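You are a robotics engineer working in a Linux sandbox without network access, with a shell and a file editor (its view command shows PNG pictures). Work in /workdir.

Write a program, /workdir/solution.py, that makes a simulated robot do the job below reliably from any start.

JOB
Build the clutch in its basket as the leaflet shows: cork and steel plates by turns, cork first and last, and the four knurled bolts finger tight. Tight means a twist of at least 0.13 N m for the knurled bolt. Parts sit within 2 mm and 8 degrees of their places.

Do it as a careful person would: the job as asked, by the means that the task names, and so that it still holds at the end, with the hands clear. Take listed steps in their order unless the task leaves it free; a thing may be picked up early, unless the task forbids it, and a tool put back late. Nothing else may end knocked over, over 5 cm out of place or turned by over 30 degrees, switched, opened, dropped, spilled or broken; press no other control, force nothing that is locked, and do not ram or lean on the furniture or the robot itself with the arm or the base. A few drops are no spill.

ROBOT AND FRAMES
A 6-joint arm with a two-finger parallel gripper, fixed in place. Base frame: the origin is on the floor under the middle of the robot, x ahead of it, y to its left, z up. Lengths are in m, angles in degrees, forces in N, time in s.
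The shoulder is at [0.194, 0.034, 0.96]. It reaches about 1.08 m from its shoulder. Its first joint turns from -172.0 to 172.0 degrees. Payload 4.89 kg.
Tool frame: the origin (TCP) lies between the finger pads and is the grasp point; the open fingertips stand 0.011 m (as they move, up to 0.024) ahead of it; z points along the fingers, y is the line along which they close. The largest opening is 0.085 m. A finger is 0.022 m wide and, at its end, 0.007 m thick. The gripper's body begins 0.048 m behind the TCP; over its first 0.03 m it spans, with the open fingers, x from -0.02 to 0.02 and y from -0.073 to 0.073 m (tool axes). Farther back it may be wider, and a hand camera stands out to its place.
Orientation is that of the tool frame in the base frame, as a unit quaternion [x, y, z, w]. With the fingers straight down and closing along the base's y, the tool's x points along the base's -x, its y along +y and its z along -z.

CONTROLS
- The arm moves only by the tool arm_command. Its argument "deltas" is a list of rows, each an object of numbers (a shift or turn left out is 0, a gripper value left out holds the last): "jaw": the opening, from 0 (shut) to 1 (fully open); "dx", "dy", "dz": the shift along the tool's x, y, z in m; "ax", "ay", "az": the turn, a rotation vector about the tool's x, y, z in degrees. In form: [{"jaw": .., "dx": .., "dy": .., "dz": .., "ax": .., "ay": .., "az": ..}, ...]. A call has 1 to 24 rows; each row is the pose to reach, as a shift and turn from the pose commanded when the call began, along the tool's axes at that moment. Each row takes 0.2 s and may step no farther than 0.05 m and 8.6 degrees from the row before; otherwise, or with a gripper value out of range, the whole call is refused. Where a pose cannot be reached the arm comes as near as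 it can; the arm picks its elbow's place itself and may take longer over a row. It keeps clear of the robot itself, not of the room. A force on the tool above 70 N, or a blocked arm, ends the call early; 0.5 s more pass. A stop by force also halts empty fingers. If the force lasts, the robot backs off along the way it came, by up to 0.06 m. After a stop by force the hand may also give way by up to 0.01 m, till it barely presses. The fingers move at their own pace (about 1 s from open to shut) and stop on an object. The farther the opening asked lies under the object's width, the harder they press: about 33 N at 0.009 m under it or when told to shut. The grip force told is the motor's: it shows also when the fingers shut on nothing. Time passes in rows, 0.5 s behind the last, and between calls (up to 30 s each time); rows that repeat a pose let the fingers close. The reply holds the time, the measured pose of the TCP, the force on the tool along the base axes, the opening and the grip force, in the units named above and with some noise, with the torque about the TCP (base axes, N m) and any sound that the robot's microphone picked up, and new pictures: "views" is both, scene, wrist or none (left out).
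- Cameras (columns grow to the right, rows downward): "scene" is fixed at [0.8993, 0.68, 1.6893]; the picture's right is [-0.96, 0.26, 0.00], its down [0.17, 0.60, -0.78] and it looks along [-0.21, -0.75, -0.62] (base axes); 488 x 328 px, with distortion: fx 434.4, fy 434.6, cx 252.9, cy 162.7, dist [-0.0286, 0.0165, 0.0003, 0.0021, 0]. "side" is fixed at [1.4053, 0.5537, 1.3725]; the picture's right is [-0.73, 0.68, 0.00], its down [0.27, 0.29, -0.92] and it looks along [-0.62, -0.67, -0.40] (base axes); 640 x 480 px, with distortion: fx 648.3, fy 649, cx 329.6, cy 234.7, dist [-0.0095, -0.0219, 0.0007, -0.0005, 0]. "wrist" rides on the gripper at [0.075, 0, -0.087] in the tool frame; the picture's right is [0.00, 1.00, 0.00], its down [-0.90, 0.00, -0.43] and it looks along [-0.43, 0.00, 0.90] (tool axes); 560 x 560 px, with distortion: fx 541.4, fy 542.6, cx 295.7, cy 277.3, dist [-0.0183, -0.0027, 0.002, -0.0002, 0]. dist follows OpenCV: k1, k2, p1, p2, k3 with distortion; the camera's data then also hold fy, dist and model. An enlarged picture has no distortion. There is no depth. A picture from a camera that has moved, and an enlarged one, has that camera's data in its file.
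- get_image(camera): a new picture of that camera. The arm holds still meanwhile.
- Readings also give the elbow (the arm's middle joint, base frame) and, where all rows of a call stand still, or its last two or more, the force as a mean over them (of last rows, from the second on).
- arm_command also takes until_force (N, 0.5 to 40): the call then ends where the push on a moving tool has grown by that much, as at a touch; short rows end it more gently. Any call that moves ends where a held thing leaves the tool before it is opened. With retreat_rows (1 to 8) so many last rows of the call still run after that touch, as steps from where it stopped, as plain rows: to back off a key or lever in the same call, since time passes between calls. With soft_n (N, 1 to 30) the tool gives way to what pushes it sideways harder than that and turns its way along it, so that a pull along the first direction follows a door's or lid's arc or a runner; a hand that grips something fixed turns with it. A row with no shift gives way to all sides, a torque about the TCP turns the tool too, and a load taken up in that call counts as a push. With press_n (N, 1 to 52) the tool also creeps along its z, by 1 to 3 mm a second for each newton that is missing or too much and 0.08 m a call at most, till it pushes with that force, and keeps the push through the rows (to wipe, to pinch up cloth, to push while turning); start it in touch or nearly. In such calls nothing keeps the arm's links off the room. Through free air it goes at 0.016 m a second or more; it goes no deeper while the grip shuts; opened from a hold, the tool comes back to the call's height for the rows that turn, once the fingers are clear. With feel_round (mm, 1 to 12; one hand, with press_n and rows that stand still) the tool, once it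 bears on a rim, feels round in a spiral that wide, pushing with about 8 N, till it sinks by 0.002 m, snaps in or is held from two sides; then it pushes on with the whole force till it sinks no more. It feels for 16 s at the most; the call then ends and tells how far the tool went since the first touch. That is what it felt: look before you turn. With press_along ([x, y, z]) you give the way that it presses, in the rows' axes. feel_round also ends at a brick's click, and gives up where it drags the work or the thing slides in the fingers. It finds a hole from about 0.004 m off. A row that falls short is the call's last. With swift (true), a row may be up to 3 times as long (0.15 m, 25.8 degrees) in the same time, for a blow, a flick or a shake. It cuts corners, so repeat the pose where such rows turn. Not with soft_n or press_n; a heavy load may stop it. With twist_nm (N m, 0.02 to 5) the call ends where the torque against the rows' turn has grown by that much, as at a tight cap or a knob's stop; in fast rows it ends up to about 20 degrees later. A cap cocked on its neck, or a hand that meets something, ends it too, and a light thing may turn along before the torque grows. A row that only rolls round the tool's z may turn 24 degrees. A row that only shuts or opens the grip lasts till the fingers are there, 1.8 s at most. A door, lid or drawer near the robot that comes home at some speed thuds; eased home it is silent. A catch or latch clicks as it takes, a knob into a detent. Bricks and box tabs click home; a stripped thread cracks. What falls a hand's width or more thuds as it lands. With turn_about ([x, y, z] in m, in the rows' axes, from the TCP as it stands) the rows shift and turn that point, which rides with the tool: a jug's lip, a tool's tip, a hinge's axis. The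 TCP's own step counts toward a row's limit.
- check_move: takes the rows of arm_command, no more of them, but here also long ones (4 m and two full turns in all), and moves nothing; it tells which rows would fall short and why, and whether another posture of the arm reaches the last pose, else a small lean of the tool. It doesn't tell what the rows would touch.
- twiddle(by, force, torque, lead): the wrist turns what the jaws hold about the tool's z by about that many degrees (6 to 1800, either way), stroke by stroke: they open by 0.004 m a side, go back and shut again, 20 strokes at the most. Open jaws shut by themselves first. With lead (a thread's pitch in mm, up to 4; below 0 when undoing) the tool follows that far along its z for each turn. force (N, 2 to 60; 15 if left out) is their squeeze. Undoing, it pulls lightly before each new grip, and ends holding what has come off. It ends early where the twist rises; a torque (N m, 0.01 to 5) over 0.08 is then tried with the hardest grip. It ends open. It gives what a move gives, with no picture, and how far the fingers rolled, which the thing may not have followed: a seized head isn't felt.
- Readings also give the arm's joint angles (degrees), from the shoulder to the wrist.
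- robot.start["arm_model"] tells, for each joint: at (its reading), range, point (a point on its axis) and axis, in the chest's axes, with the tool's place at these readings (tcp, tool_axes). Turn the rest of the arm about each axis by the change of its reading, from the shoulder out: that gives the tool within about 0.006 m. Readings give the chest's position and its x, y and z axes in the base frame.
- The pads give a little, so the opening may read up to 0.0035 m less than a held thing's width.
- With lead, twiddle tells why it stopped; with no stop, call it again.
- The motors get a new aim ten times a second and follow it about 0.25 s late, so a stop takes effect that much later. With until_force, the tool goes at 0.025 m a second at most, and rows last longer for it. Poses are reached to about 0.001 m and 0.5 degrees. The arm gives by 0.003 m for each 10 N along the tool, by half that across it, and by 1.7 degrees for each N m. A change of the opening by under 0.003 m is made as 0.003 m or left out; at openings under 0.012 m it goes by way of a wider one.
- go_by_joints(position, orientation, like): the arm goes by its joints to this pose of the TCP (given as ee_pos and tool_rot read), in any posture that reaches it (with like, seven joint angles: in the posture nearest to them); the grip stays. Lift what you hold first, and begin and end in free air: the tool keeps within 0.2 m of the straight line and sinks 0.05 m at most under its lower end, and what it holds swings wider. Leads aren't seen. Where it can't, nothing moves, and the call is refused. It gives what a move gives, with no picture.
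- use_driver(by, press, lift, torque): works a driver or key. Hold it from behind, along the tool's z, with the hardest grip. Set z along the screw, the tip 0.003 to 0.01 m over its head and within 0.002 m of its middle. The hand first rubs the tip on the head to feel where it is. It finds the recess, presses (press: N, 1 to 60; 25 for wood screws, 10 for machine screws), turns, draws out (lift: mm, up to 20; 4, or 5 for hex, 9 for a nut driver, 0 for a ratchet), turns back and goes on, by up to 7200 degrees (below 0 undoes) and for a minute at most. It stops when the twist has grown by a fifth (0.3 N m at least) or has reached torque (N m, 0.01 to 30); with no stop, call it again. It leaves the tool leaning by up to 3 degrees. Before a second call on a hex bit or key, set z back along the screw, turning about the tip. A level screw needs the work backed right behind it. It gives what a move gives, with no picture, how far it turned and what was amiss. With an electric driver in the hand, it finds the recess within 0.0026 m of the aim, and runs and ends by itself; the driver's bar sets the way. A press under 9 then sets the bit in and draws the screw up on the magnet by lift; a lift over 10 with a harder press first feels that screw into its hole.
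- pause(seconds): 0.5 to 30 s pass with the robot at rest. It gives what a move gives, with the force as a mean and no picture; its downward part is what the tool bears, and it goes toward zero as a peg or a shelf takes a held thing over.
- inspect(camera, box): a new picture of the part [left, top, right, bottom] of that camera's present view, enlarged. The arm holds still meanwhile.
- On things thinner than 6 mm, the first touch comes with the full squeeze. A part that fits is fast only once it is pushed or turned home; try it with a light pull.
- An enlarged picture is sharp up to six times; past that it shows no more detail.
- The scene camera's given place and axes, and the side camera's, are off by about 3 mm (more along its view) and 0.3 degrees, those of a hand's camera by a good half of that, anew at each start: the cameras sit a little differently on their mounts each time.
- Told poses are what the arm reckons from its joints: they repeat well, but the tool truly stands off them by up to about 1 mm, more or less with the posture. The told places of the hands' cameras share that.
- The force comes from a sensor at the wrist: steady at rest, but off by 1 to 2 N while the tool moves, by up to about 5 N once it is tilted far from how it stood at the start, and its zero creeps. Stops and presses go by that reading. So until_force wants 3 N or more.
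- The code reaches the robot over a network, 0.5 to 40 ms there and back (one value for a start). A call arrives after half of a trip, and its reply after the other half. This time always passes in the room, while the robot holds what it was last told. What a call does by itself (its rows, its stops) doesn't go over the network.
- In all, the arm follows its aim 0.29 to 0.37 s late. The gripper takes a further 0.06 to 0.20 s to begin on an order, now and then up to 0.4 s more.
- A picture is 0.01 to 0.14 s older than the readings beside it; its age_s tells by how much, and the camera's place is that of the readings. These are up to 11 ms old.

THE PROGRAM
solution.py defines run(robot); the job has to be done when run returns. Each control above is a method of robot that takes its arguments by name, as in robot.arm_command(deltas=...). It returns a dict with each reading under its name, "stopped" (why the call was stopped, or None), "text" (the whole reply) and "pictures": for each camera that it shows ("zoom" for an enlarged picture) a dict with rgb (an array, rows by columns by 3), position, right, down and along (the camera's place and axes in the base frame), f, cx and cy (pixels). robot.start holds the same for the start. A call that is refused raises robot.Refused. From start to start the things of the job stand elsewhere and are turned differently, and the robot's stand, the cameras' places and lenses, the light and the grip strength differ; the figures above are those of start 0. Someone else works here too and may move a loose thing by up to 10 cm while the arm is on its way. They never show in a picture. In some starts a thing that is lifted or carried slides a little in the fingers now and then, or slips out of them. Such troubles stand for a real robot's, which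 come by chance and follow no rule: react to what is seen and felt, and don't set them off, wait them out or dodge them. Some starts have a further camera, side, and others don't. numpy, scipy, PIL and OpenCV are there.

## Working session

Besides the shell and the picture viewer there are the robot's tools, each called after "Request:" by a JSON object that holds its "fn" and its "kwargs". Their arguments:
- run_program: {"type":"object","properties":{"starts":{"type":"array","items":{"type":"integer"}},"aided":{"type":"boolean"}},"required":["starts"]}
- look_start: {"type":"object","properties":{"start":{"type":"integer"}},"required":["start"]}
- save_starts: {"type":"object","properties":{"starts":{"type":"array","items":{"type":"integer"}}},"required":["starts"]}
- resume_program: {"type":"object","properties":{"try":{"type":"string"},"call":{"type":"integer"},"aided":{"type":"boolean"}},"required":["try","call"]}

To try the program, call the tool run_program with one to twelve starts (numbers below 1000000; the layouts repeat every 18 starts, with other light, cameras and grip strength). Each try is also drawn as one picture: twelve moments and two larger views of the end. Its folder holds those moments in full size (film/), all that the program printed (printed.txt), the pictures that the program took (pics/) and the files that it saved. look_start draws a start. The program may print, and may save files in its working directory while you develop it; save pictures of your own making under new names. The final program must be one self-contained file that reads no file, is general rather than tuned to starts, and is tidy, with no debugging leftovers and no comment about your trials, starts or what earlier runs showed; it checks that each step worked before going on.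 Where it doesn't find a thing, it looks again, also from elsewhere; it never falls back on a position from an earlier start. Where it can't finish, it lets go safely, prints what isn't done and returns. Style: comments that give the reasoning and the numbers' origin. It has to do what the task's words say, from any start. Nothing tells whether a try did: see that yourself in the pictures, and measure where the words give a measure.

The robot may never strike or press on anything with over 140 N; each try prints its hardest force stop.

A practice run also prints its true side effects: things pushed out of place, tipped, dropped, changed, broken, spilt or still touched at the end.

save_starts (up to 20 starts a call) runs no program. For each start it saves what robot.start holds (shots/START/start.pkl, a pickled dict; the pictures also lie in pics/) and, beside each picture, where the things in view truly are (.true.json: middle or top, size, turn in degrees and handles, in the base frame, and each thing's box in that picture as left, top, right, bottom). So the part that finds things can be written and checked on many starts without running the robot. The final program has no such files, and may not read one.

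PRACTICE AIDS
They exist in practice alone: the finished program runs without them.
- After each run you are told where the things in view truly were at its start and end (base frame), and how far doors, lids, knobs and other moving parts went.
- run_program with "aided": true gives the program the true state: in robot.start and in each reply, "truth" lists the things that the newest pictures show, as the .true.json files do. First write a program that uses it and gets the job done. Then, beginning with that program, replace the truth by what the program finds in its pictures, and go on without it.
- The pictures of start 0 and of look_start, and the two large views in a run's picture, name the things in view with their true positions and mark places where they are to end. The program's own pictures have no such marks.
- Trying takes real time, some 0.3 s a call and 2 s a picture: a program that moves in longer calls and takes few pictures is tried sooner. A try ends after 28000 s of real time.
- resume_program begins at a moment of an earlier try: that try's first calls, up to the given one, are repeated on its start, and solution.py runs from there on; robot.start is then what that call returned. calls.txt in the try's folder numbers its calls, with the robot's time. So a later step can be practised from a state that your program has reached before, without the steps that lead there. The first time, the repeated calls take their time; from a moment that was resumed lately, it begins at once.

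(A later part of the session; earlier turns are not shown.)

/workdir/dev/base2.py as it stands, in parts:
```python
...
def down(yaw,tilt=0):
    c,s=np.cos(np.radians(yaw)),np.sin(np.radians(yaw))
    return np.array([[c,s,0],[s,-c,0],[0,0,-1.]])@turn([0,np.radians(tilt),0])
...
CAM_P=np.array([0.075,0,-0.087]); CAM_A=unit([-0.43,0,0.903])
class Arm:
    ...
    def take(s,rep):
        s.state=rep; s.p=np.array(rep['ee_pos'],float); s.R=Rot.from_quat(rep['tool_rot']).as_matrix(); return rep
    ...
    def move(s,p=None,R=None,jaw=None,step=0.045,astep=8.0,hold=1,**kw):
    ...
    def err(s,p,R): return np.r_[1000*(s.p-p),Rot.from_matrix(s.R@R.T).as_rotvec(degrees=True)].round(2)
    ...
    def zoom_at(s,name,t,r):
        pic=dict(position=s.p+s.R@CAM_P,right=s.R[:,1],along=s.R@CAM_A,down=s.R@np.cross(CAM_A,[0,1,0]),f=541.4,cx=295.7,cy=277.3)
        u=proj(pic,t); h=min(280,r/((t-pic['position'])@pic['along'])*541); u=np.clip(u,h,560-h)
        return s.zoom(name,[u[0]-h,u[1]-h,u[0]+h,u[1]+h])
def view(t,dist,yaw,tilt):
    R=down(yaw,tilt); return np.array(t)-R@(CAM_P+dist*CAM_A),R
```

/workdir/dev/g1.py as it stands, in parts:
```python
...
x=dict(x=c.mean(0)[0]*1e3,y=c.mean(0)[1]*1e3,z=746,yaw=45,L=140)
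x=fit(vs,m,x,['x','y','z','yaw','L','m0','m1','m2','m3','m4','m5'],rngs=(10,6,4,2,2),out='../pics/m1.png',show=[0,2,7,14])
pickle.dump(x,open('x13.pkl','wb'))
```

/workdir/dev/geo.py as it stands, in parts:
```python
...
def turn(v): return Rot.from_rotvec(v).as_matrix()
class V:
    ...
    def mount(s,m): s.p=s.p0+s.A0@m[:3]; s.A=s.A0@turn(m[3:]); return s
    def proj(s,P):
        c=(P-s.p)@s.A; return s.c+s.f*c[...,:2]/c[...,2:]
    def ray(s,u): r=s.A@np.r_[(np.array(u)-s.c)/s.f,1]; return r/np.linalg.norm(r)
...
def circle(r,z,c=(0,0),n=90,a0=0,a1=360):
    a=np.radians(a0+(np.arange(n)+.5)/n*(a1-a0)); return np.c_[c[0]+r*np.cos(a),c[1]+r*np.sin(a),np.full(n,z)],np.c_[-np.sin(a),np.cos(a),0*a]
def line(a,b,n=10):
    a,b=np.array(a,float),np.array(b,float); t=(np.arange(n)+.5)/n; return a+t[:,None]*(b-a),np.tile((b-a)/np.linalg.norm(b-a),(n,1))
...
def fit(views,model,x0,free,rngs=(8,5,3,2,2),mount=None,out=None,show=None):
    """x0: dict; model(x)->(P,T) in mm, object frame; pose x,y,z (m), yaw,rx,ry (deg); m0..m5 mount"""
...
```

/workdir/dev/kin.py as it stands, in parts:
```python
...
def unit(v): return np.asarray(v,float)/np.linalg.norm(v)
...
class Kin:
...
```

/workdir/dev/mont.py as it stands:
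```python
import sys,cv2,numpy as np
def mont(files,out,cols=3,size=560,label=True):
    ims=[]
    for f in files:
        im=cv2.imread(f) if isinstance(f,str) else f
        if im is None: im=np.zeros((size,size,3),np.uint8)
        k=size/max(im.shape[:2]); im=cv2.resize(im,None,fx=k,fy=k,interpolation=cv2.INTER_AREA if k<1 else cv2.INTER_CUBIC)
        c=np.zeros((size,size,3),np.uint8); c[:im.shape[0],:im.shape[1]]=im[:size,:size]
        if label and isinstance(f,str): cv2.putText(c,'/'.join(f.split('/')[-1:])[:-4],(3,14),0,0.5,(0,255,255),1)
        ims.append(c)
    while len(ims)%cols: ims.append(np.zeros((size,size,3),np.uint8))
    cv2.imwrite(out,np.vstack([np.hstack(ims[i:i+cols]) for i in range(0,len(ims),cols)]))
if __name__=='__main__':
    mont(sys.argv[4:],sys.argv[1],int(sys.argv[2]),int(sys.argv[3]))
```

View /workdir/pics/m1.png

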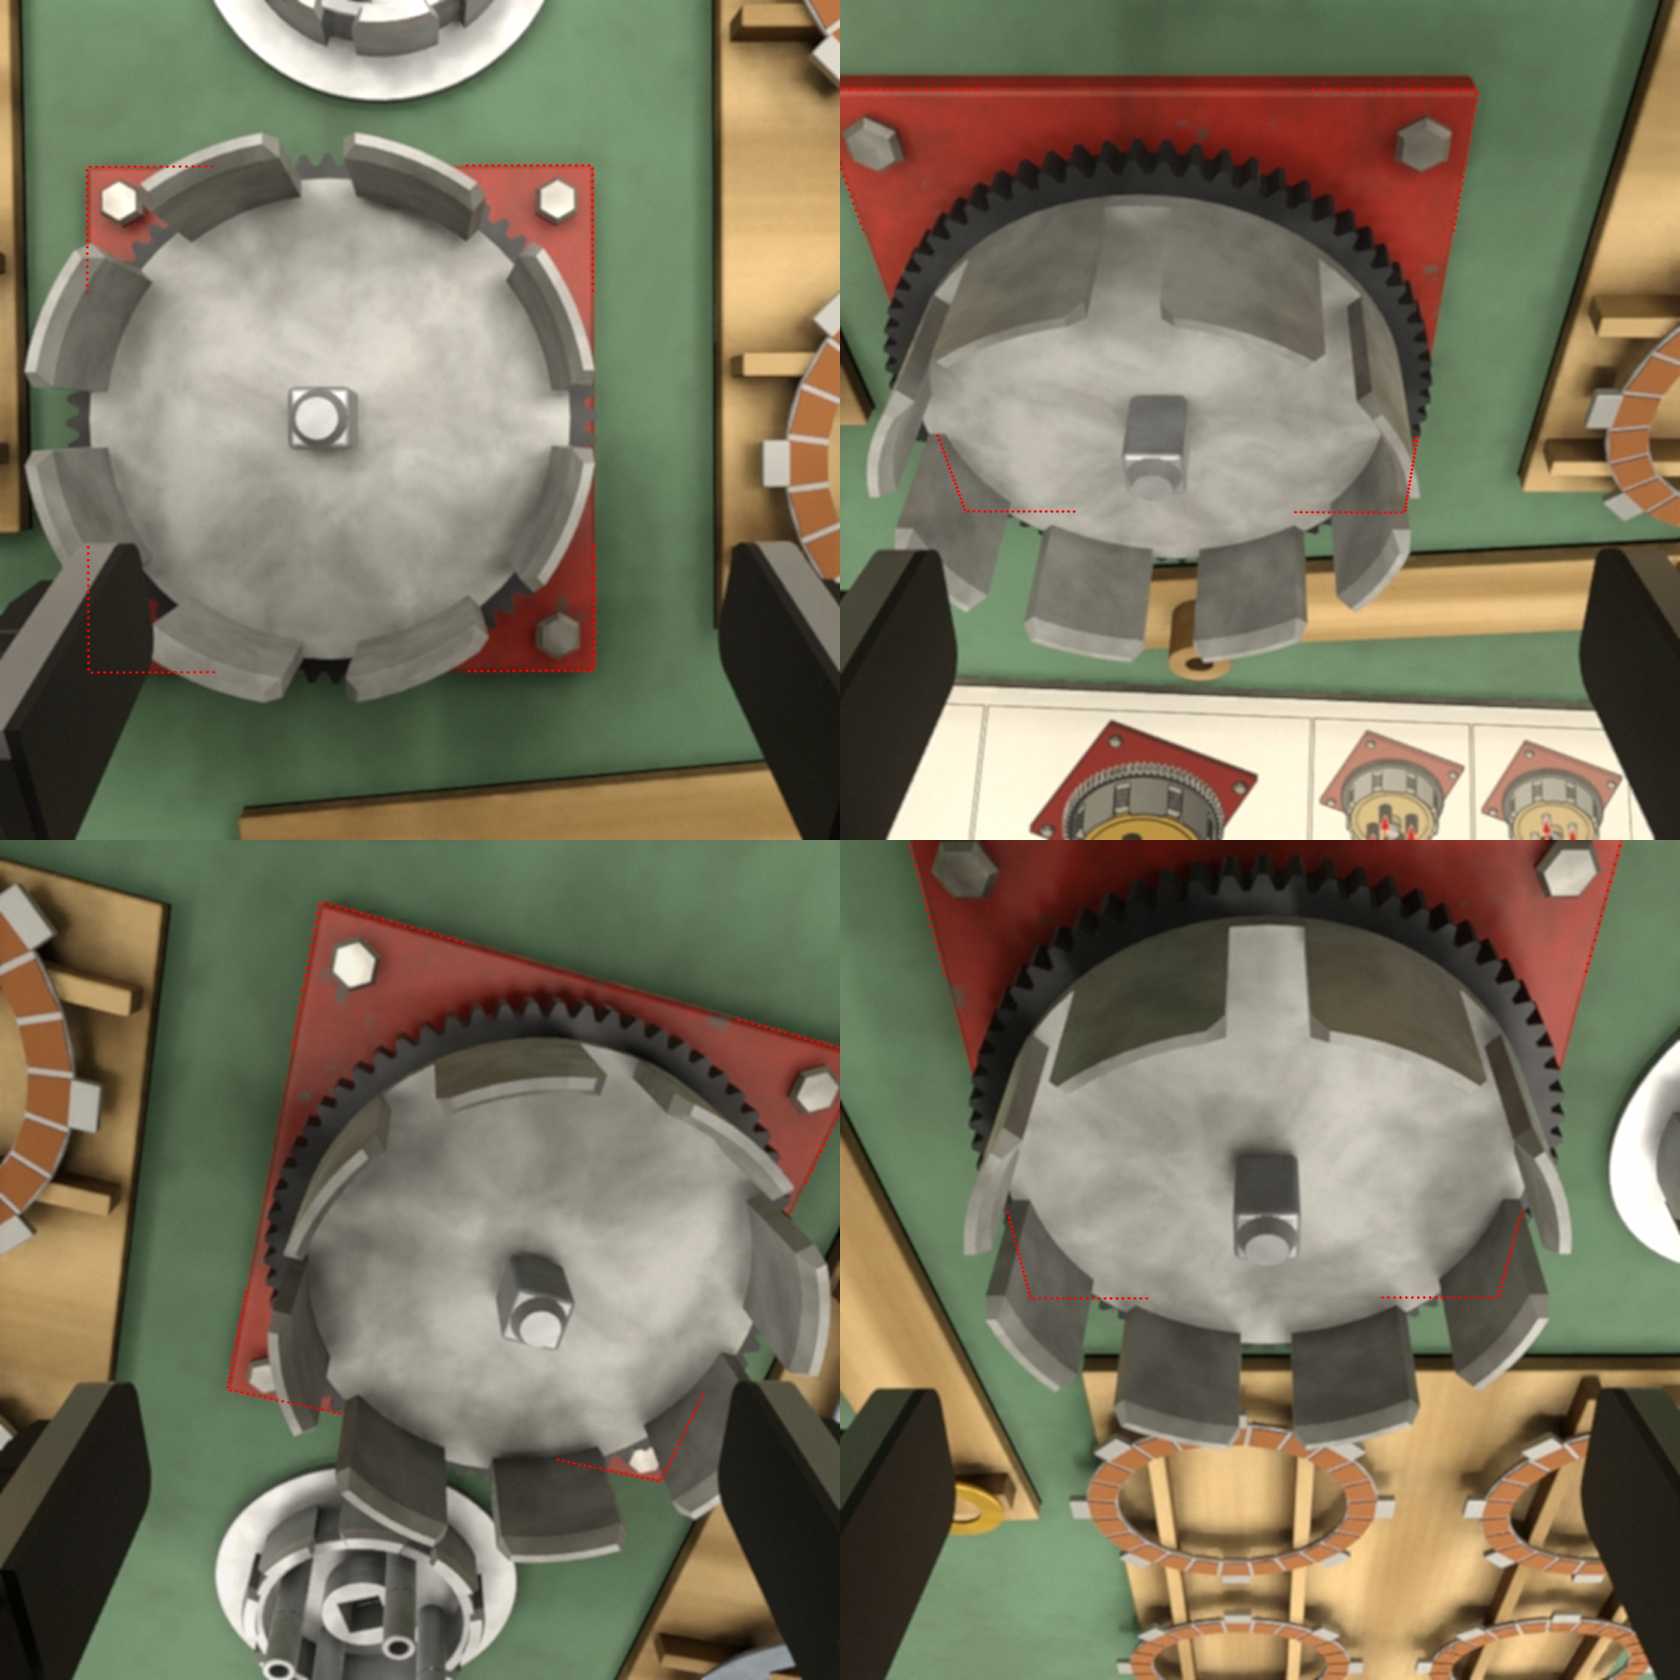

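```bash
cd /workdir/dev; cat > g2.py <<'EOF'
from geo import *
import glob
from mont import mont
vs=[V(f) for f in sorted(glob.glob('../runs/006_start13/cal??.pkl'))]
X=pickle.load(open('x13.pkl','rb')); M=[X['m%d'%i] for i in range(6)]
Mm=np.array(M)*[1e-3,1e-3,1e-3,np.pi/180,np.pi/180,np.pi/180]
for v in vs: v.mount(Mm)
def tri(*obs):
    rs=[(v.p,v.ray(u)) for v,u in obs]
    A=sum(np.eye(3)-np.outer(r,r) for o,r in rs); b=sum((np.eye(3)-np.outer(r,r))@o for o,r in rs); return np.linalg.solve(A,b)*1e3
def loc(P,x=X): return turn([0,0,-np.radians(x['yaw'])])@(P-[x['x'],x['y'],740])
u=lambda a,b:np.array([a%840,b%840])/1.5
if __name__=='__main__':
    print(loc(tri((vs[0],u(317,419)),(vs[2],u(1152,487)),(vs[7],u(541,1329)),(vs[14],u(1266,1249)))))
    print('finger',loc(tri((vs[0],u(282,701)),(vs[2],u(1133,660)))))
    print('floor',loc(tri((vs[0],u(325,179)),(vs[2],u(1138,207)))))
    B=dict(x=X['x'],y=X['y'],z=740,yaw=X['yaw'])
    print('pilot'); fit(vs,lambda x:circle(x['r'],x['h'],n=40),dict(B,r=5,h=42),['x','y','r','h'],mount=M,rngs=(6,4,2,2))
EOF
python3 g2.py
```

```text
[ 0.0389 -0.1678 56.7009]
finger [ -7.2874 -57.6999  65.9012]
floor [-0.1721 57.2523 33.7117]
pilot
{'x': 455.67, 'y': -456.58, 'r': 4.85, 'h': 42.75} med 0.18
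```

```bash
cd /workdir/dev; cat > g3.py <<'EOF'
from g2 import *
B=dict(x=X['x'],y=X['y'],z=740,yaw=X['yaw'])
print('pilot'); fit(vs,lambda x:circle(x['r'],x['h'],n=40),dict(B,r=4.5,h=56.7),['x','y','r','h'],mount=M,rngs=(4,2,2))
print('square'); fit(vs,lambda x:rep(line([x['r'],-5,x['h']],[x['r'],5,x['h']]),4),dict(B,r=7,h=52),['x','y','yaw','r','h'],mount=M,rngs=(4,2,2))
print('top outer'); fit(vs,lambda x:rep(circle(x['r'],x['h'],n=12,a0=9,a1=36),8),dict(B,r=58,h=66),['x','y','r','h'],mount=M,rngs=(4,2,2))
print('top inner'); fit(vs,lambda x:rep(circle(x['r'],x['h'],n=12,a0=9,a1=36),8),dict(B,r=55.5,h=66),['x','y','r','h'],mount=M,rngs=(3,2,2))
print('floor outer'); fit(vs,lambda x:rep(circle(x['r'],x['h'],n=8,a0=-5,a1=5),8),dict(B,r=57.5,h=34),['x','y','r','h'],mount=M,rngs=(3,2,2))
print('floor inner'); fit(vs,lambda x:rep(circle(x['r'],x['h'],n=12,a0=9,a1=36),8),dict(B,r=53.7,h=34),['x','y','r','h'],mount=M,rngs=(4,3,2,2))
print('slot'); fit(vs,lambda x:rep(cat(*[line([x[r],s*x['w'],38],[x[r],s*x['w'],60]) for s in (1,-1) for r in ('r1','r2')]),8),dict(B,r1=53.4,r2=57.5,w=6.8),['yaw','r1','r2','w'],mount=M,rngs=(3,2,2))
ims=[]
for i in (0,2,14,8):
    v=vs[i]; R=turn([0,0,np.radians(X['yaw'])]); o=np.array([X['x'],X['y'],740])*1e-3
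    for P in ([0,0,48],[0,-56,60]):
        q=v.proj(o+R@np.array(P)*1e-3).astype(int); q=np.clip(q,70,490)
        ims.append(v.rgb[q[1]-70:q[1]+70,q[0]-70:q[0]+70,::-1])
mont(ims,'../pics/m1.png',4,420)
EOF
python3 g3.py
```

```text
pilot
{'x': 456.98, 'y': -455.2, 'r': 4.45, 'h': 57.21} med 0.39
square
{'x': 456.92, 'y': -455.21, 'yaw': 45.99, 'r': 6.72, 'h': 53.02} med 0.42
top outer
{'x': 456.93, 'y': -455.21, 'r': 57.64, 'h': 67.42} med 0.37
top inner
{'x': 456.95, 'y': -455.23, 'r': 55.43, 'h': 67.51} med 0.34
floor outer
{'x': 456.91, 'y': -455.16, 'r': 57.71, 'h': 33.95} med 0.26
floor inner
{'x': 456.93, 'y': -455.13, 'r': 53.53, 'h': 34.15} med 0.35
slot
{'yaw': 45.21, 'r1': 53.26, 'r2': 57.27, 'w': 6.59} med 0.43
```

View /workdir/pics/m1.png

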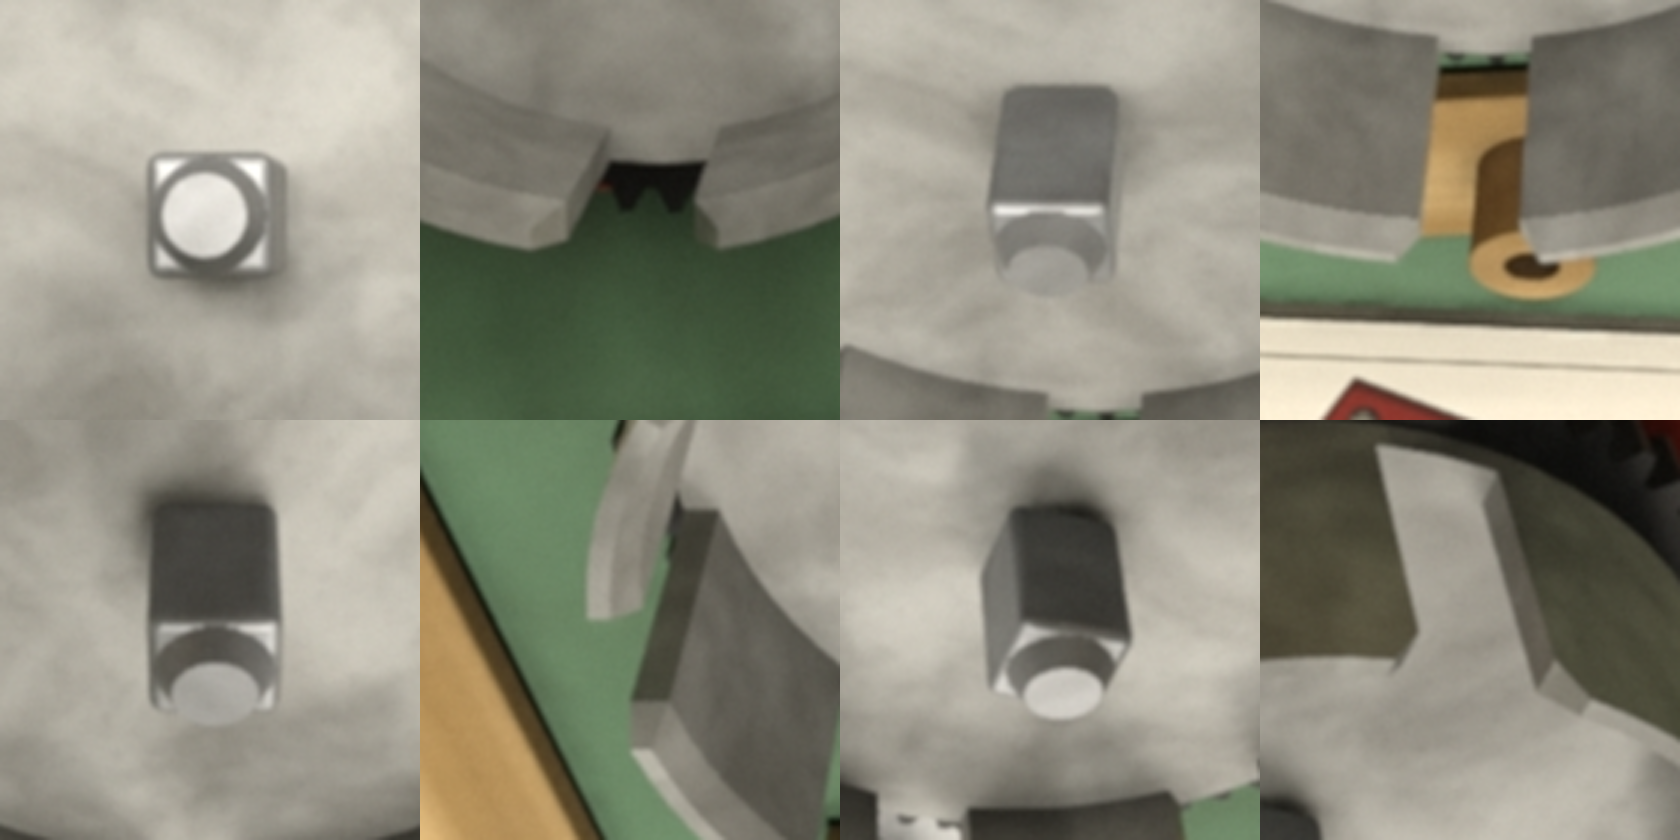

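```bash
cd /workdir/dev; cat > g4.py <<'EOF'
from g2 import *
def load(n): return [V('../runs/005_start13/%s%dz.pkl'%(n,k)).mount(Mm) for k in range(3)]
def T3(vv,pts,k=1,W=560): 
    P=tri(*[(v,np.array([p[0]%W,p[1]%W])*k) for v,p in zip(vv,pts)]); return P-[0,0,740]
h=load('hub')
print('post tops',[T3(h,p) for p in [[(319,720),(879,785),(1385,800)],[(169,807),(729,861),(1289,915)],[(257,955),(818,982),(1426,987)],[(406,869),(962,914),(1526,883)]]])
print('sq',T3(h,[(276,881),(837,854),(1415,853)]),T3(h,[(246,828),(806,809),(1364,819)]))
H=dict(x=363,y=-348,z=740,yaw=75)
H=fit(h,lambda x:rep(cat(circle(x['ro'],x['h'],(x['R'],0),24),circle(x['ri'],x['h'],(x['R'],0),16)),4,45),dict(H,R=25,ro=4.5,ri=2.8,h=48),['x','y','yaw','R','ro','ri','h'],mount=M,rngs=(8,4,2,2)); H={k:H[k] for k in ('x','y','z','yaw')}
def F(name,vv,P,m,**kw):
    print(name,end=' '); out=kw.pop('out',None); extra=kw.pop('extra',[]); return fit(vv,m,dict(P,**kw),list(kw)+extra,mount=M,rngs=(6,4,2,2),out=out)
c=lambda x:circle(x['r'],x['h'])
F('flange',h,H,c,r=52.5,h=3); F('boss',h,H,c,r=14,h=18); F('drum in',h,H,c,r=32.5,h=26); F('drum root',h,H,c,r=35.5,h=26)
F('spl top out',h,H,lambda x:rep(circle(x['r'],x['h'],n=10,a0=10,a1=35),8),r=38.5,h=27)
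F('spl foot',h[1:],H,lambda x:rep(circle(x['r'],x['h'],n=10,a0=10,a1=35),8),r=40.5,h=3)
F('square',h,H,lambda x:rep(line([x['r'],-6,x['h']],[x['r'],6,x['h']]),4),r=7.3,h=18)
k=load('cork')
def cork(x): return cat(circle(x['ri'],x['h']),rep(cat(circle(x['ro'],x['h'],n=10,a0=9,a1=36),line([x['t'],-5,x['h']],[x['t'],5,x['h']],5),*[line([53.5,s*x['w'],x['h']],[58,s*x['w'],x['h']],3) for s in (1,-1)]),8))
F('cork',k,dict(z=740),cork,x=483,y=-242,yaw=45,ri=41.5,ro=52.5,t=58.5,w=5.8,h=21)
k=load('steel')
def steel(x): return cat(circle(x['ro'],x['h']),rep(cat(circle(x['ri'],x['h'],n=10,a0=7,a1=38),line([x['t'],-3,x['h']],[x['t'],3,x['h']],5),*[line([38.7,s*x['w'],x['h']],[40.8,s*x['w'],x['h']],3) for s in (1,-1)]),8))
F('steel',k,dict(z=740),steel,x=232,y=-454,yaw=46,ri=41.5,ro=52.5,t=38,w=3.4,h=20)
k=load('washer'); F('washer',k,dict(z=740,yaw=0),lambda x:cat(circle(x['ro'],x['h']),circle(x['ri'],x['h'])),x=659,y=-415,ro=18,ri=10,h=20)
k=load('press'); kk=560/500
P=[T3(k,p,kk,500) for p in [[(194,1172),(689,1176),(1170,1196)],[(333,1182),(834,1183),(1301,1168)],[(321,1316),(817,1286),(1346,1277)],[(186,1306),(686,1280),(1222,1296)],[(259,1254),(757,1265),(1251,1267)]]]
print(np.array(P)); n=np.cross(P[2]-P[0],P[3]-P[1]); n/=np.linalg.norm(n)*np.sign(n[2]); c0=np.mean(P[:4],0); print(n,c0,np.linalg.norm(P[2]-P[0]),(P[4]-c0)@n)
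Q=F('holes',k,{},lambda x:rep(circle(x['r'],0,(x['R'],0),24),4,45),x=c0[0],y=c0[1],z=c0[2]+740,rx=-np.degrees(n[1]),ry=np.degrees(n[0]),yaw=-49,R=25,r=5.7); Q={a:Q[a] for a in ('x','y','z','rx','ry','yaw')}
F('rim',k,Q,c,r=52.5,h=0); F('boss',k,Q,c,r=11,h=11); F('bore',k,Q,c,r=5.3,h=11); F('groove',k,Q,c,r=44,h=0); F('groove',k,Q,c,r=47,h=0)
k=load('holder'); kk=560/300
print('holder tube',T3(k,[(135,827),(436,818),(677,774)],kk,300),'bolt top',T3(k,[(135,749),(435,765),(745,756)],kk,300),T3(k,[(136,668),(435,689),(824,728)],kk,300), 'board',T3(k,[(104,856),(409,825),(668,788)],kk,300))
k=load('button'); print(T3(k,[(159,145),(460,169),(759,175)],kk,300))
F('button',k,dict(z=740,yaw=0),c,x=343,y=-562,r=8.3,h=27)
EOF
python3 g4.py
```

```text
post tops [array([ 355.7754, -336.8311,   22.6937]), array([ 345.7165, -362.3021,   65.6394]), array([ 367.0406, -355.2911,   74.1899]), array([ 377.7241, -329.2407,   40.1195])]
sq [ 365.5252 -350.6689   28.6345] [ 356.8553 -353.8123   22.2215]
{'x': 363.3, 'y': -348.05, 'yaw': 74.84, 'R': 25.51, 'ro': 3.72, 'ri': 2.83, 'h': 48.31} med 0.36
flange {'r': 52.26, 'h': 3.7} med 0.36
boss {'r': 13.73, 'h': 15.88} med 0.49
drum in {'r': 32.72, 'h': 24.98} med 0.61
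drum root {'r': 35.29, 'h': 26.1} med 0.62
spl top out {'r': 38.65, 'h': 24.37} med 0.58
spl foot {'r': 40.76, 'h': 4.51} med 0.37
square {'r': 7.23, 'h': 16.07} med 0.06
cork {'x': 483.34, 'y': -242.02, 'yaw': 45.26, 'ri': 41.25, 'ro': 52.39, 't': 58.29, 'w': 5.75, 'h': 19.84} med 0.33
steel {'x': 232.85, 'y': -452.71, 'yaw': 46.06, 'ri': 40.81, 'ro': 51.64, 't': 37.74, 'w': 3.42, 'h': 19.27} med 0.34
washer {'x': 659.31, 'y': -414.49, 'ro': 17.72, 'ri': 9.61, 'h': 19.33} med 0.35
[[ 277.4058 -689.0539   19.9919]
 [ 301.7804 -660.906   -17.7718]
 [ 309.8727 -671.2539   26.8612]
 [ 291.8058 -695.3117   42.9181]
 [ 299.0068 -682.254    26.3161]]
[-0.5059  0.7834  0.361 ] [ 295.2162 -679.1314   17.9998] 37.6580338210697 -1.3619371820074255
holes {'x': 295.04, 'y': -679.23, 'z': 756.87, 'rx': -46.07, 'ry': -30.8, 'yaw': -49.63, 'R': 24.74, 'r': 5.92} med 0.18
rim {'r': 51.89, 'h': -0.03} med 0.39
boss {'r': 12.26, 'h': 13.32} med 0.4
bore {'r': 6.19, 'h': 11.43} med 0.45
groove {'r': 44.21, 'h': -0.06} med 0.63
groove {'r': 46.78, 'h': 0.57} med 0.64
holder tube [ 117.3803 -722.1024   27.33  ] bolt top [  82.8131 -686.8747   35.5291] [  48.3752 -651.242    36.1484] board [ 108.5599 -732.4825   47.2371]
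[ 343.533  -561.4096   25.707 ]
button {'x': 343.48, 'y': -561.63, 'r': 8.24, 'h': 26.34} med 0.31
```

```bash
cd /workdir; python3 - <<'EOF'
import pickle,glob,numpy as np
from scipy.spatial.transform import Rotation as Rot
L=[]
for f in glob.glob('runs/00[56]_start13/*.pkl'):
    d=pickle.load(open(f,'rb')); p=d['pic']
    if f.endswith('z.pkl') or 'gs' in f: continue
    R=Rot.from_quat(d['rot']).as_matrix(); L.append(np.r_[R.T@(p['position']-d['ee']),R.T@p['along'],R.T@p['right']])
for s in range(18):
    d=pickle.load(open(f'shots/{s}/start.pkl','rb')); p=d['pictures']['wrist']; R=Rot.from_quat(d['tool_rot']).as_matrix(); L.append(np.r_[R.T@(p['position']-d['ee_pos']),R.T@p['along'],R.T@p['right']])
L=np.array(L); np.set_printoptions(precision=5,suppress=True); print(len(L),L.mean(0),L.std(0),L[-18:].mean(0),sep='\n')
EOF
cat > dev/base3.py <<'EOF'
class Arm2(Arm):
    """keeps the commanded pose by dead reckoning"""
    def __init__(s,robot):
        s.r=robot; s.kin=Kin(robot.start); s.state=robot.start
        s.p=np.array(s.state['ee_pos'],float); s.R=Rot.from_quat(s.state['tool_rot']).as_matrix()
    def rows(s,poses,jaw=None,**kw):
        rows=[]
        for p,R in poses:
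            row=dict(zip(['dx','dy','dz','ax','ay','az'],map(float,np.r_[s.R.T@(p-s.p),Rot.from_matrix(s.R.T@R).as_rotvec(degrees=True)])))
            if jaw is not None: row['jaw']=jaw
            rows.append(row)
        rep=s.state=s.r.arm_command(deltas=rows,**kw); p,R=poses[-1]
        if rep['stopped'] or 'press_n' in kw:
            d=p-s.p
            if np.linalg.norm(d)>1e-6 and 'until_force' in kw: d=unit(d); s.p=s.p+d*((rep['ee_pos']-s.p)@d)
            else: s.take(rep)
        else: s.p,s.R=p,R
        return rep
    def save(s,name,rep,pic):
        Arm.save(s,name,rep,pic)
        if np.linalg.norm(pic['position']-s.p)<0.2:
            Ct=np.array([[0,1,0],np.cross(CAM_A,[0,1,0]),CAM_A]).T
            R=Rot.from_matrix(np.array([pic['right'],pic['down'],pic['along']]).T@Ct.T).as_matrix(); p=pic['position']-R@CAM_P
            print(name,'belief err',s.err(p,R),'w',s.state['gripper_width'],'F',s.state['grasp_force'],s.state['contact_force']); s.p,s.R=p,R
    def jaw(s,w,n=3):
        r=s.rows([(s.p,s.R)]*n,jaw=min(1,w/0.085)); print('jaw',w,r['gripper_width'],r['grasp_force'],r['contact_force'],r['stopped']); return r
    def fine(s,p,R,**kw):
        s.move(p+[0,0,0.003],R,hold=0,**kw); s.move(p,R,hold=2)
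    def touch(s,d,f=4):
        r=s.move(s.p-[0,0,d],step=0.002,until_force=f,hold=0); print('touch',s.p,r['ee_pos'],r['contact_force']); return r
def tip(w): return 0.011+np.sqrt(0.05706**2-(w/2-0.005)**2)-0.043
def at(xy,ztip,w): return np.array([xy[0]/1e3,xy[1]/1e3,0.74+ztip/1e3+tip(w/1e3)])
EOF
cat dev/kin.py dev/base2.py dev/base3.py > solution.py; cat >> solution.py <<'EOF'

def run(robot):
    a=Arm2(robot); B=(456.92,-455.18); b=np.array([0.45692,-0.45518,0.79]); U=np.array([0,0,1e-3])
    def check(n):
        a.move(a.p+60*U); p,R=view(b,0.2,135,15); a.move(p,R,jaw=1); a.zoom_at(n,b,0.075)
    # washer
    W=(659.3,-414.5); R=down(230)
    a.fine(at(W,50,36),R,jaw=0.045/0.085); a.zoom_at('w0',at(W,0,36),0.05); a.fine(at(W,16,36),R); a.jaw(0.030); a.move(at(W,90,36))
    R=down(135.2); a.fine(at(B,70,36),R); a.zoom_at('w1',a.p-30*U,0.06)
    a.fine(at(B,58,36),R); a.touch(0.028); a.jaw(0.042); check('w2')
    # hub
    H=(363.3,-348.05); R=down(74.84+45)
    a.fine(at(H,70,60),R,jaw=0.07/0.085); a.zoom_at('h0',at(H,0,36),0.07); a.fine(at(H,33,60),R); a.jaw(0.052); a.move(at(H,115,60))
    R=down(45.2+90+45); a.fine(at(B,105,60),R); a.zoom_at('h1',a.p-40*U,0.07)
    a.fine(at(B,95,60),R); a.touch(0.03); a.jaw(0.066); check('h2')
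    for n,C,yaw,w in [('c',(483.34,-242.02),45.26+180,65.5),('s',(232.3,-453.6),46.06+180,61.8),('d',(585,-344),225,65.5)]:
        R=down(yaw)
        a.fine(at(C,50,w),R,jaw=(w-8)/85); a.zoom_at(n+'0',at(C,0,w),0.07); a.fine(at(C,16.5,w),R); a.jaw((w+5)/1e3); a.move(at(C,100,w))
        R=down(135.2); a.move(at(B,100,w),R); a.fine(at(B,86,w),R); a.zoom_at(n+'1',a.p-25*U,0.07)
        a.fine(at(B,75,w),R); a.touch(0.016); a.zoom_at(n+'2',a.p-25*U,0.07); r=a.jaw((w-6)/1e3); print(r['text']); check(n+'3')
EOF
```

```text
66
[ 0.07483  0.00013 -0.08673 -0.43031  0.00017  0.90269 -0.0001   1.
 -0.00025]
[0.00044 0.00058 0.00022 0.00079 0.00083 0.00039 0.00087 0.00002 0.00082]
[ 0.07484 -0.00014 -0.08661 -0.43008 -0.00003  0.90281 -0.00023  1.
 -0.0001 ]
```

Request:
{"fn": "run_program", "kwargs": {"starts": [13]}}

```text
start 13: the program ran to its end; ended at 122 s after 91 calls; force stops 0; side effects: none; picture: runs/008_start13/film.png
truly, at the start (base frame, m): thrust washer middle [0.659, -0.415, 0.759], turned -130.0 degrees; clutch hub middle [0.363, -0.348, 0.764], turned 75.0 degrees; pressure plate middle [0.297, -0.682, 0.759], turned -49.0 degrees; cork plate middle [0.589, -0.136, 0.759], turned -135.0 degrees; steel plate middle [0.232, -0.454, 0.759], turned -134.0 degrees; cork plate middle [0.483, -0.242, 0.759], turned -135.0 degrees; steel plate middle [0.128, -0.561, 0.759], turned -134.0 degrees; cork plate middle [0.691, -0.238, 0.759], turned -135.0 degrees; steel plate middle [0.336, -0.554, 0.759], turned -134.0 degrees; cork plate middle [0.585, -0.344, 0.759], turned -135.0 degrees; thrust button middle [0.343, -0.562, 0.758], turned 63.0 degrees; clutch spring middle [0.45, -0.158, 0.752], turned -178.0 degrees;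 clutch spring middle [0.736, -0.066, 0.76], turned -150.0 degrees; clutch spring middle [0.643, 0.045, 0.752], turned -41.0 degrees; clutch spring middle [0.698, -0.028, 0.748], turned 34.0 degrees; knurled bolt middle [0.008, -0.721, 0.749], turned -7.0 degrees
truly, at the end (base frame, m): thrust washer middle [0.66, -0.416, 0.759], turned -130.0 degrees; clutch hub middle [0.456, -0.456, 0.798], turned 136.0 degrees; pressure plate middle [0.297, -0.682, 0.759], turned -49.0 degrees; cork plate middle [0.589, -0.136, 0.759], turned -135.0 degrees; steel plate middle [0.232, -0.454, 0.759], turned -134.0 degrees; cork plate middle [0.457, -0.456, 0.779], turned 135.0 degrees; steel plate middle [0.128, -0.561, 0.759], turned -134.0 degrees; cork plate middle [0.691, -0.238, 0.759], turned -135.0 degrees; steel plate middle [0.336, -0.554, 0.759], turned -134.0 degrees; cork plate middle [0.456, -0.455, 0.782], turned 135.0 degrees; thrust button middle [0.343, -0.562, 0.758], turned 63.0 degrees; clutch spring middle [0.45, -0.158, 0.752], turned -178.0 degrees; clutch spring middle [0.736, -0.066, 0.76], turned -150.0 degrees; clutch spring middle [0.643, 0.045, 0.752], turned -41.0 degrees; clutch spring middle [0.698, -0.028, 0.748], turned 34.0 degrees; knurled bolt middle [0.008, -0.721, 0.749], turned -7.0 degrees
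.8174]
tool_rot: [0.381, 0.924, -0.002, 0.0]
contact_force: [-0.1, -0.9, 0.4]
mean force: [-0.17, -0.66, 0.42]
wrist_torque: [0.11, -0.01, 0.01]
gripper_width: 0.06
grasp_force: 0.2
joint angles: [-61.7, 29.1, 0.0, 105.0, 134.2, 90.1, -17.0]
elbow: [0.1639, -0.178, 1.332]
joints allow a turn about the tool's z of: [190.0, -150.0]
chest position: [-0.0002, -0.0, 0.9599]
chest axes: [[1.0, 0.0, 0.0], [0.0, 1.0, 0.0], [0.0, 0.0, 1.0]]
c3 belief err [ 0.76 -0.09  0.18 -0.17  0.33  0.18] w 0.0851 F 0.0 [-0.6, 0.6, -0.6]
s0 belief err [ 0.28  0.31 -1.08  0.13 -0.28 -0.32] w 0.054 F 0.1 [0.3, -0.8, 0.5]
jaw 0.0668 0.0673 0.1 [-0.5, -0.8, 0.6] None
s1 belief err [-0.3   1.1   0.07 -0.18 -0.06  0.01] w 0.0673 F 0.0 [-0.6, -1.4, 0.3]
touch [ 0.4569 -0.4552  0.8178] [0.4565, -0.4557, 0.8187] [-0.7, -0.3, 1.1]
s2 belief err [-0.64  0.37 -0.5  -0.14 -0.03  0.02] w 0.0673 F 0.0 [-0.7, -0.3, 1.1]
jaw 0.055799999999999995 0.0559 0.0 [-0.7, -0.4, 0.9] None
clock: 94.8
ee_pos: [0.4565, -0.4556, 0.8186]
tool_rot: [0.381, 0.925, -0.003, 0.001]
contact_force: [-0.7, -0.4, 0.9]
mean force: [-0.58, -0.26, 1.08]
wrist_torque: [0.04, -0.11, 0.03]
gripper_width: 0.0559
grasp_force: 0.0
joint angles: [-61.7, 29.0, 0.0, 104.9, 134.1, 90.3, -16.9]
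elbow: [0.164, -0.178, 1.3319]
joints allow a turn about the tool's z of: [190.0, -150.0]
chest position: [-0.0002, -0.0, 0.9599]
chest axes: [[1.0, 0.0, 0.0], [0.0, 1.0, 0.0], [0.0, 0.0, 1.0]]
s3 belief err [ 0.58 -0.72  0.75  0.32  0.36  0.33] w 0.0851 F 0.1 [-0.8, 0.6, -0.6]
d0 belief err [ 0.37 -0.25  0.07 -0.01 -0.46 -0.11] w 0.0581 F 0.0 [-0.5, -1.1, 0.8]
jaw 0.0705 0.0707 0.1 [-0.5, -0.2, 0.0] None
d1 belief err [ 0.51  0.03  0.68  0.11  0.19 -0.  ] w 0.0707 F 0.0 [-0.1, -1.0, 0.1]
touch [ 0.4569 -0.4552  0.8169] [0.4561, -0.4548, 0.8164] [-0.4, -0.3, 0.3]
d2 belief err [ 0.12 -0.71  0.41  0.08  0.18 -0.  ] w 0.0707 F 0.0 [-0.4, -0.3, 0.3]
jaw 0.0595 0.06 0.1 [-0.3, -0.4, 0.4] None
clock: 119.1
ee_pos: [0.4561, -0.4549, 0.8164]
tool_rot: [0.381, 0.925, 0.0, 0.002]
contact_force: [-0.3, -0.4, 0.4]
mean force: [-0.44, -0.25, 0.51]
wrist_torque: [0.02, -0.04, 0.02]
gripper_width: 0.06
grasp_force: 0.1
joint angles: [-61.8, 29.0, 0.0, 105.2, 134.3, 89.9, -17.0]
elbow: [0.1631, -0.1791, 1.3319]
joints allow a turn about the tool's z of: [190.0, -150.0]
chest position: [-0.0002, -0.0, 0.9599]
chest axes: [[1.0, 0.0, 0.0], [0.0, 1.0, 0.0], [0.0, 0.0, 1.0]]
d3 belief err [-0.02  0.68 -0.67 -0.23 -0.19 -0.16] w 0.0847 F 0.1 [-1.0, -0.3, -0.7]
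```

```bash
cd /workdir; R=$(ls -d runs/* | tail -1); grep -v "^chest\|^elbow\|^joint\|^wrist_t\|^clock" $R/printed.txt | head -30; python3 dev/mont.py pics/m1.png 6 330 $R/w?.png $R/h?.png $R/c?.png $R/s?.png $R/d?.png
```

```text
w0 belief err [-0.12 -0.1   0.44 -0.19  0.03  0.16] w 0.0452 F 0.2 [-0.4, -0.5, 1.2]
jaw 0.03 0.0308 1.1 [-0.7, 0.3, 7.2] None
w1 belief err [-0.47  0.84 -0.18  0.25  0.12 -0.21] w 0.0304 F 0.1 [-0.6, -0.6, 0.4]
STOP stopped in row 15: the force on the tool changed by as much as was asked; the commanded pose now lies on the row's line, as far along as the tool got
touch [ 0.4569 -0.4552  0.7974] [0.4556, -0.455, 0.7974] [0.0, -0.2, 0.7]
jaw 0.042 0.0426 0.1 [-0.3, -0.3, 0.6] None
w2 belief err [-0.53 -0.38  0.28 -0.19 -0.16  0.08] w 0.0851 F 0.0 [-1.2, 0.2, -1.2]
h0 belief err [ 0.64  0.21 -0.08 -0.03 -0.14 -0.23] w 0.0703 F 0.1 [-0.3, -0.9, 0.8]
jaw 0.052 0.0616 22.2 [-0.2, -0.7, 0.8] None
h1 belief err [ 0.37  0.04 -0.04 -0.02  0.1   0.55] w 0.0616 F 21.9 [-0.3, -0.4, -1.0]
STOP stopped in row 16: the force on the tool changed by as much as was asked; the commanded pose now lies on the row's line, as far along as the tool got
touch [ 0.4569 -0.4552  0.826 ] [0.4563, -0.4558, 0.826] [-0.2, -0.6, -1.2]
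jaw 0.066 0.0661 0.1 [-0.5, -0.8, 0.9] None
h2 belief err [-0.46  0.33  0.02  0.52  0.04 -0.35] w 0.0851 F 0.0 [-0.7, 0.3, -0.8]
c0 belief err [-0.16 -0.39 -0.36 -0.17 -0.04  0.07] w 0.0574 F 0.1 [-0.8, -0.8, 1.4]
jaw 0.0705 0.0699 0.1 [-1.1, -0.3, 0.5] None
c1 belief err [ 0.15  0.01 -0.   -0.27  0.01 -0.05] w 0.0699 F 0.0 [-0.5, -1.0, 0.8]
touch [ 0.4569 -0.4552  0.8169] [0.4561, -0.4557, 0.8174] [-0.1, -0.5, 0.2]
c2 belief err [-0.15  0.18 -0.3   0.22 -0.04 -0.02] w 0.0699 F 0.0 [-0.1, -0.5, 0.2]
jaw 0.0595 0.06 0.2 [-0.1, -0.9, 0.4] None
ee_pos: [0.4561, -0.4557, 0.8174]
tool_rot: [0.381, 0.924, -0.002, 0.0]
contact_force: [-0.1, -0.9, 0.4]
mean force: [-0.17, -0.66, 0.42]
gripper_width: 0.06
grasp_force: 0.2
c3 belief err [ 0.76 -0.09  0.18 -0.17  0.33  0.18] w 0.0851 F 0.0 [-0.6, 0.6, -0.6]
s0 belief err [ 0.28  0.31 -1.08  0.13 -0.28 -0.32] w 0.054 F 0.1 [0.3, -0.8, 0.5]
jaw 0.0668 0.0673 0.1 [-0.5, -0.8, 0.6] None
s1 belief err [-0.3   1.1   0.07 -0.18 -0.06  0.01] w 0.0673 F 0.0 [-0.6, -1.4, 0.3]
```

View /workdir/pics/m1.png

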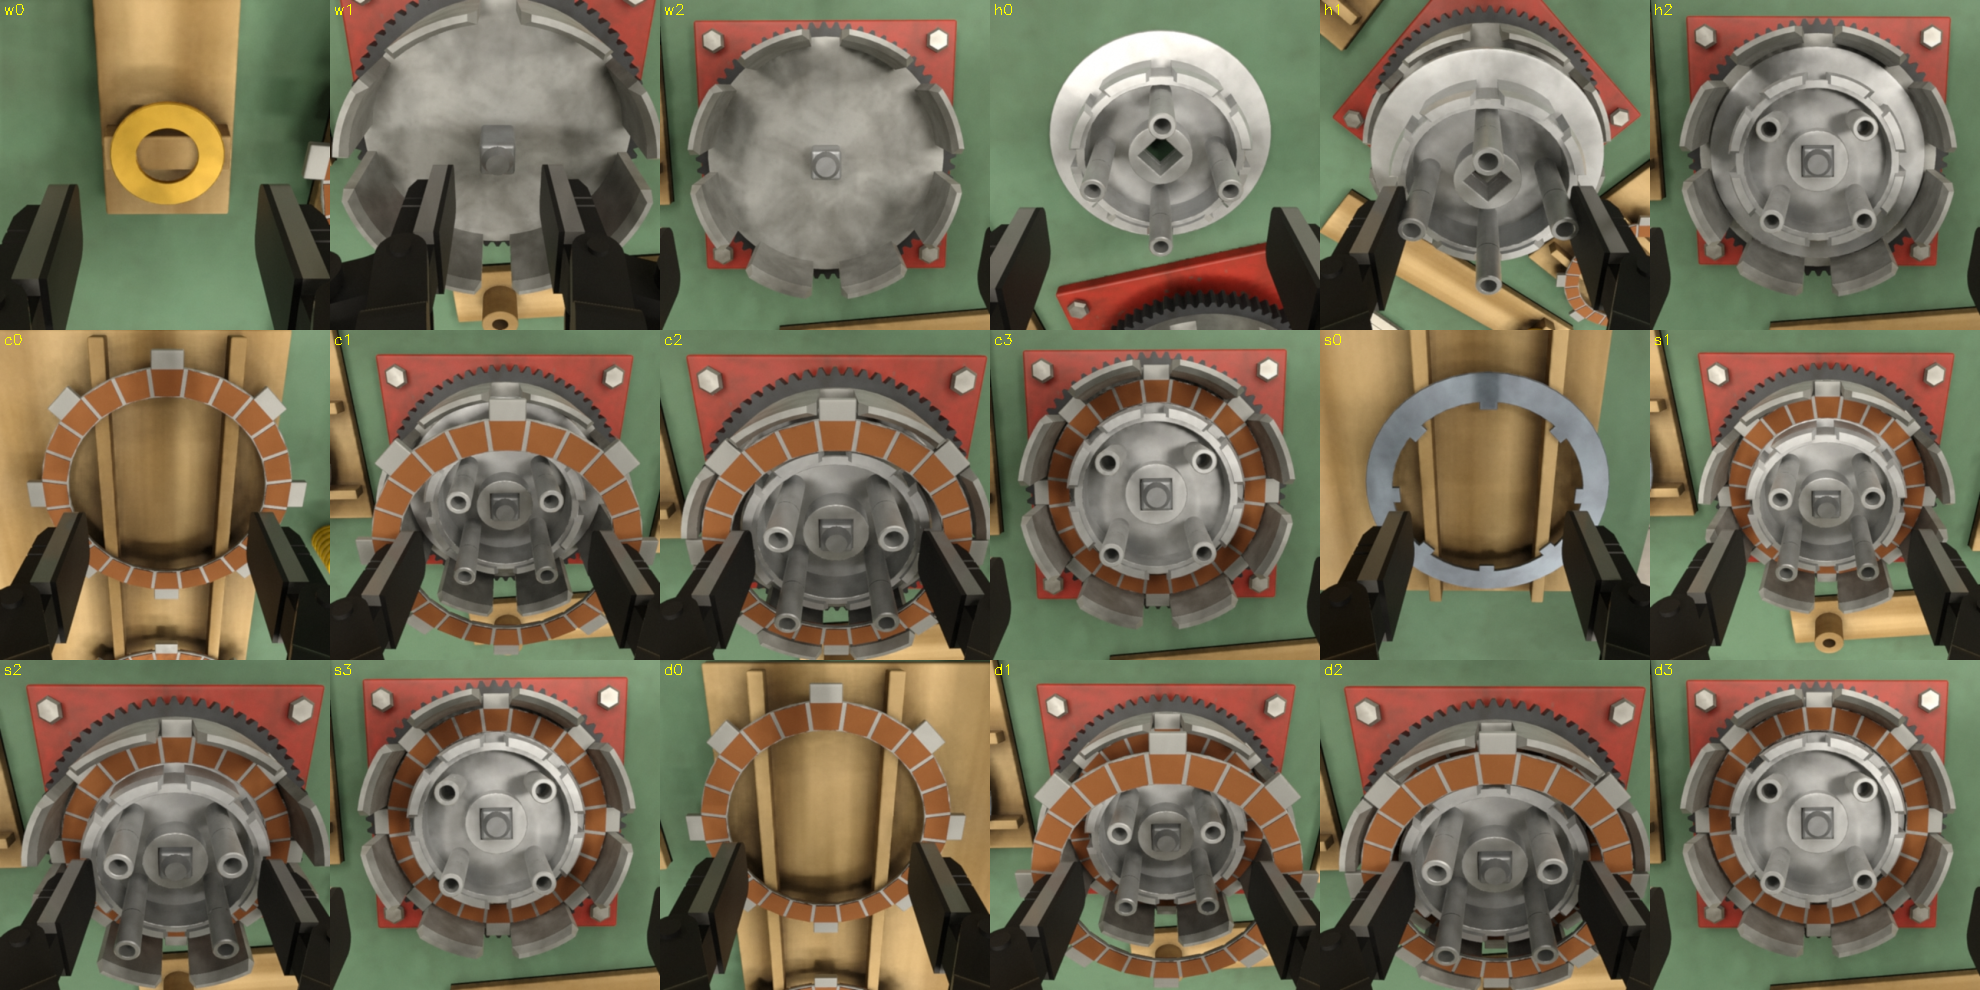

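```bash
cd /workdir; cat dev/kin.py dev/base2.py dev/base3.py > solution.py; cat >> solution.py <<'EOF'
CAM_P=np.array([0.0748,0,-0.0867]); CAM_A=unit([-0.4302,0,0.9027])
def run(robot):
    a=Arm2(robot); B=(456.92,-455.18); U=np.array([0,0,1e-3])
    def log(n):
        pic=robot.get_image(camera='wrist')['pictures']['wrist']
        Ct=np.array([[0,1,0],np.cross(CAM_A,[0,1,0]),CAM_A]).T
        R=Rot.from_matrix(np.array([pic['right'],pic['down'],pic['along']]).T@Ct.T).as_matrix(); p=pic['position']-R@CAM_P
        print('%-8s'%n,-a.err(p,R),'  ee',((a.state['ee_pos']-a.p)*1e3).round(2),(-a.err(p,Rot.from_quat(a.state['tool_rot']).as_matrix())[3:]))
    R=down(135.2); P=at(B,130,60); a.move(P,R,hold=3); log('big')
    for i in range(5): a.move(a.p+3*U*(-1)**i,hold=2); log('ud3')
    for i in range(5): a.move(a.p-1.5*U,hold=2); log('d1.5')
    for i in range(4): a.move(a.p+10*U*(-1)**i,hold=2); log('ud10')
    for i in range(4): a.move(a.p+np.array([2e-3,0,0])*(-1)**i,hold=2); log('x2')
    for i in range(3): a.move(a.p-8*U,step=0.002,until_force=5,hold=2); log('uf')
    for i in range(3): a.move(a.p,turn([0,0,0.02])@a.R,hold=2); log('rz')
    for i in range(3):
        a.move(P+[0.1*i-0.1,0.2,0.02],down(200)); a.move(P,R,hold=3); log('big'); a.move(a.p-5*U,hold=2); log('d5')
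    C=(232.3,-453.6); R=down(46.06+90); w=62
    a.move(at(C,60,w),R,jaw=54/85); a.fine(at(C,15,w),R)
    for k,w in enumerate([62,66,70,75,80,85]):
        a.jaw(w/1e3); a.zoom_at('s%d'%k,a.p+a.R@[0,0.037,0.012],0.025); 
    a.move(a.p+30*U); a.zoom_at('s6',a.p+a.R@[0,0,0.02],0.07)
EOF
```

```text
(no output)
```

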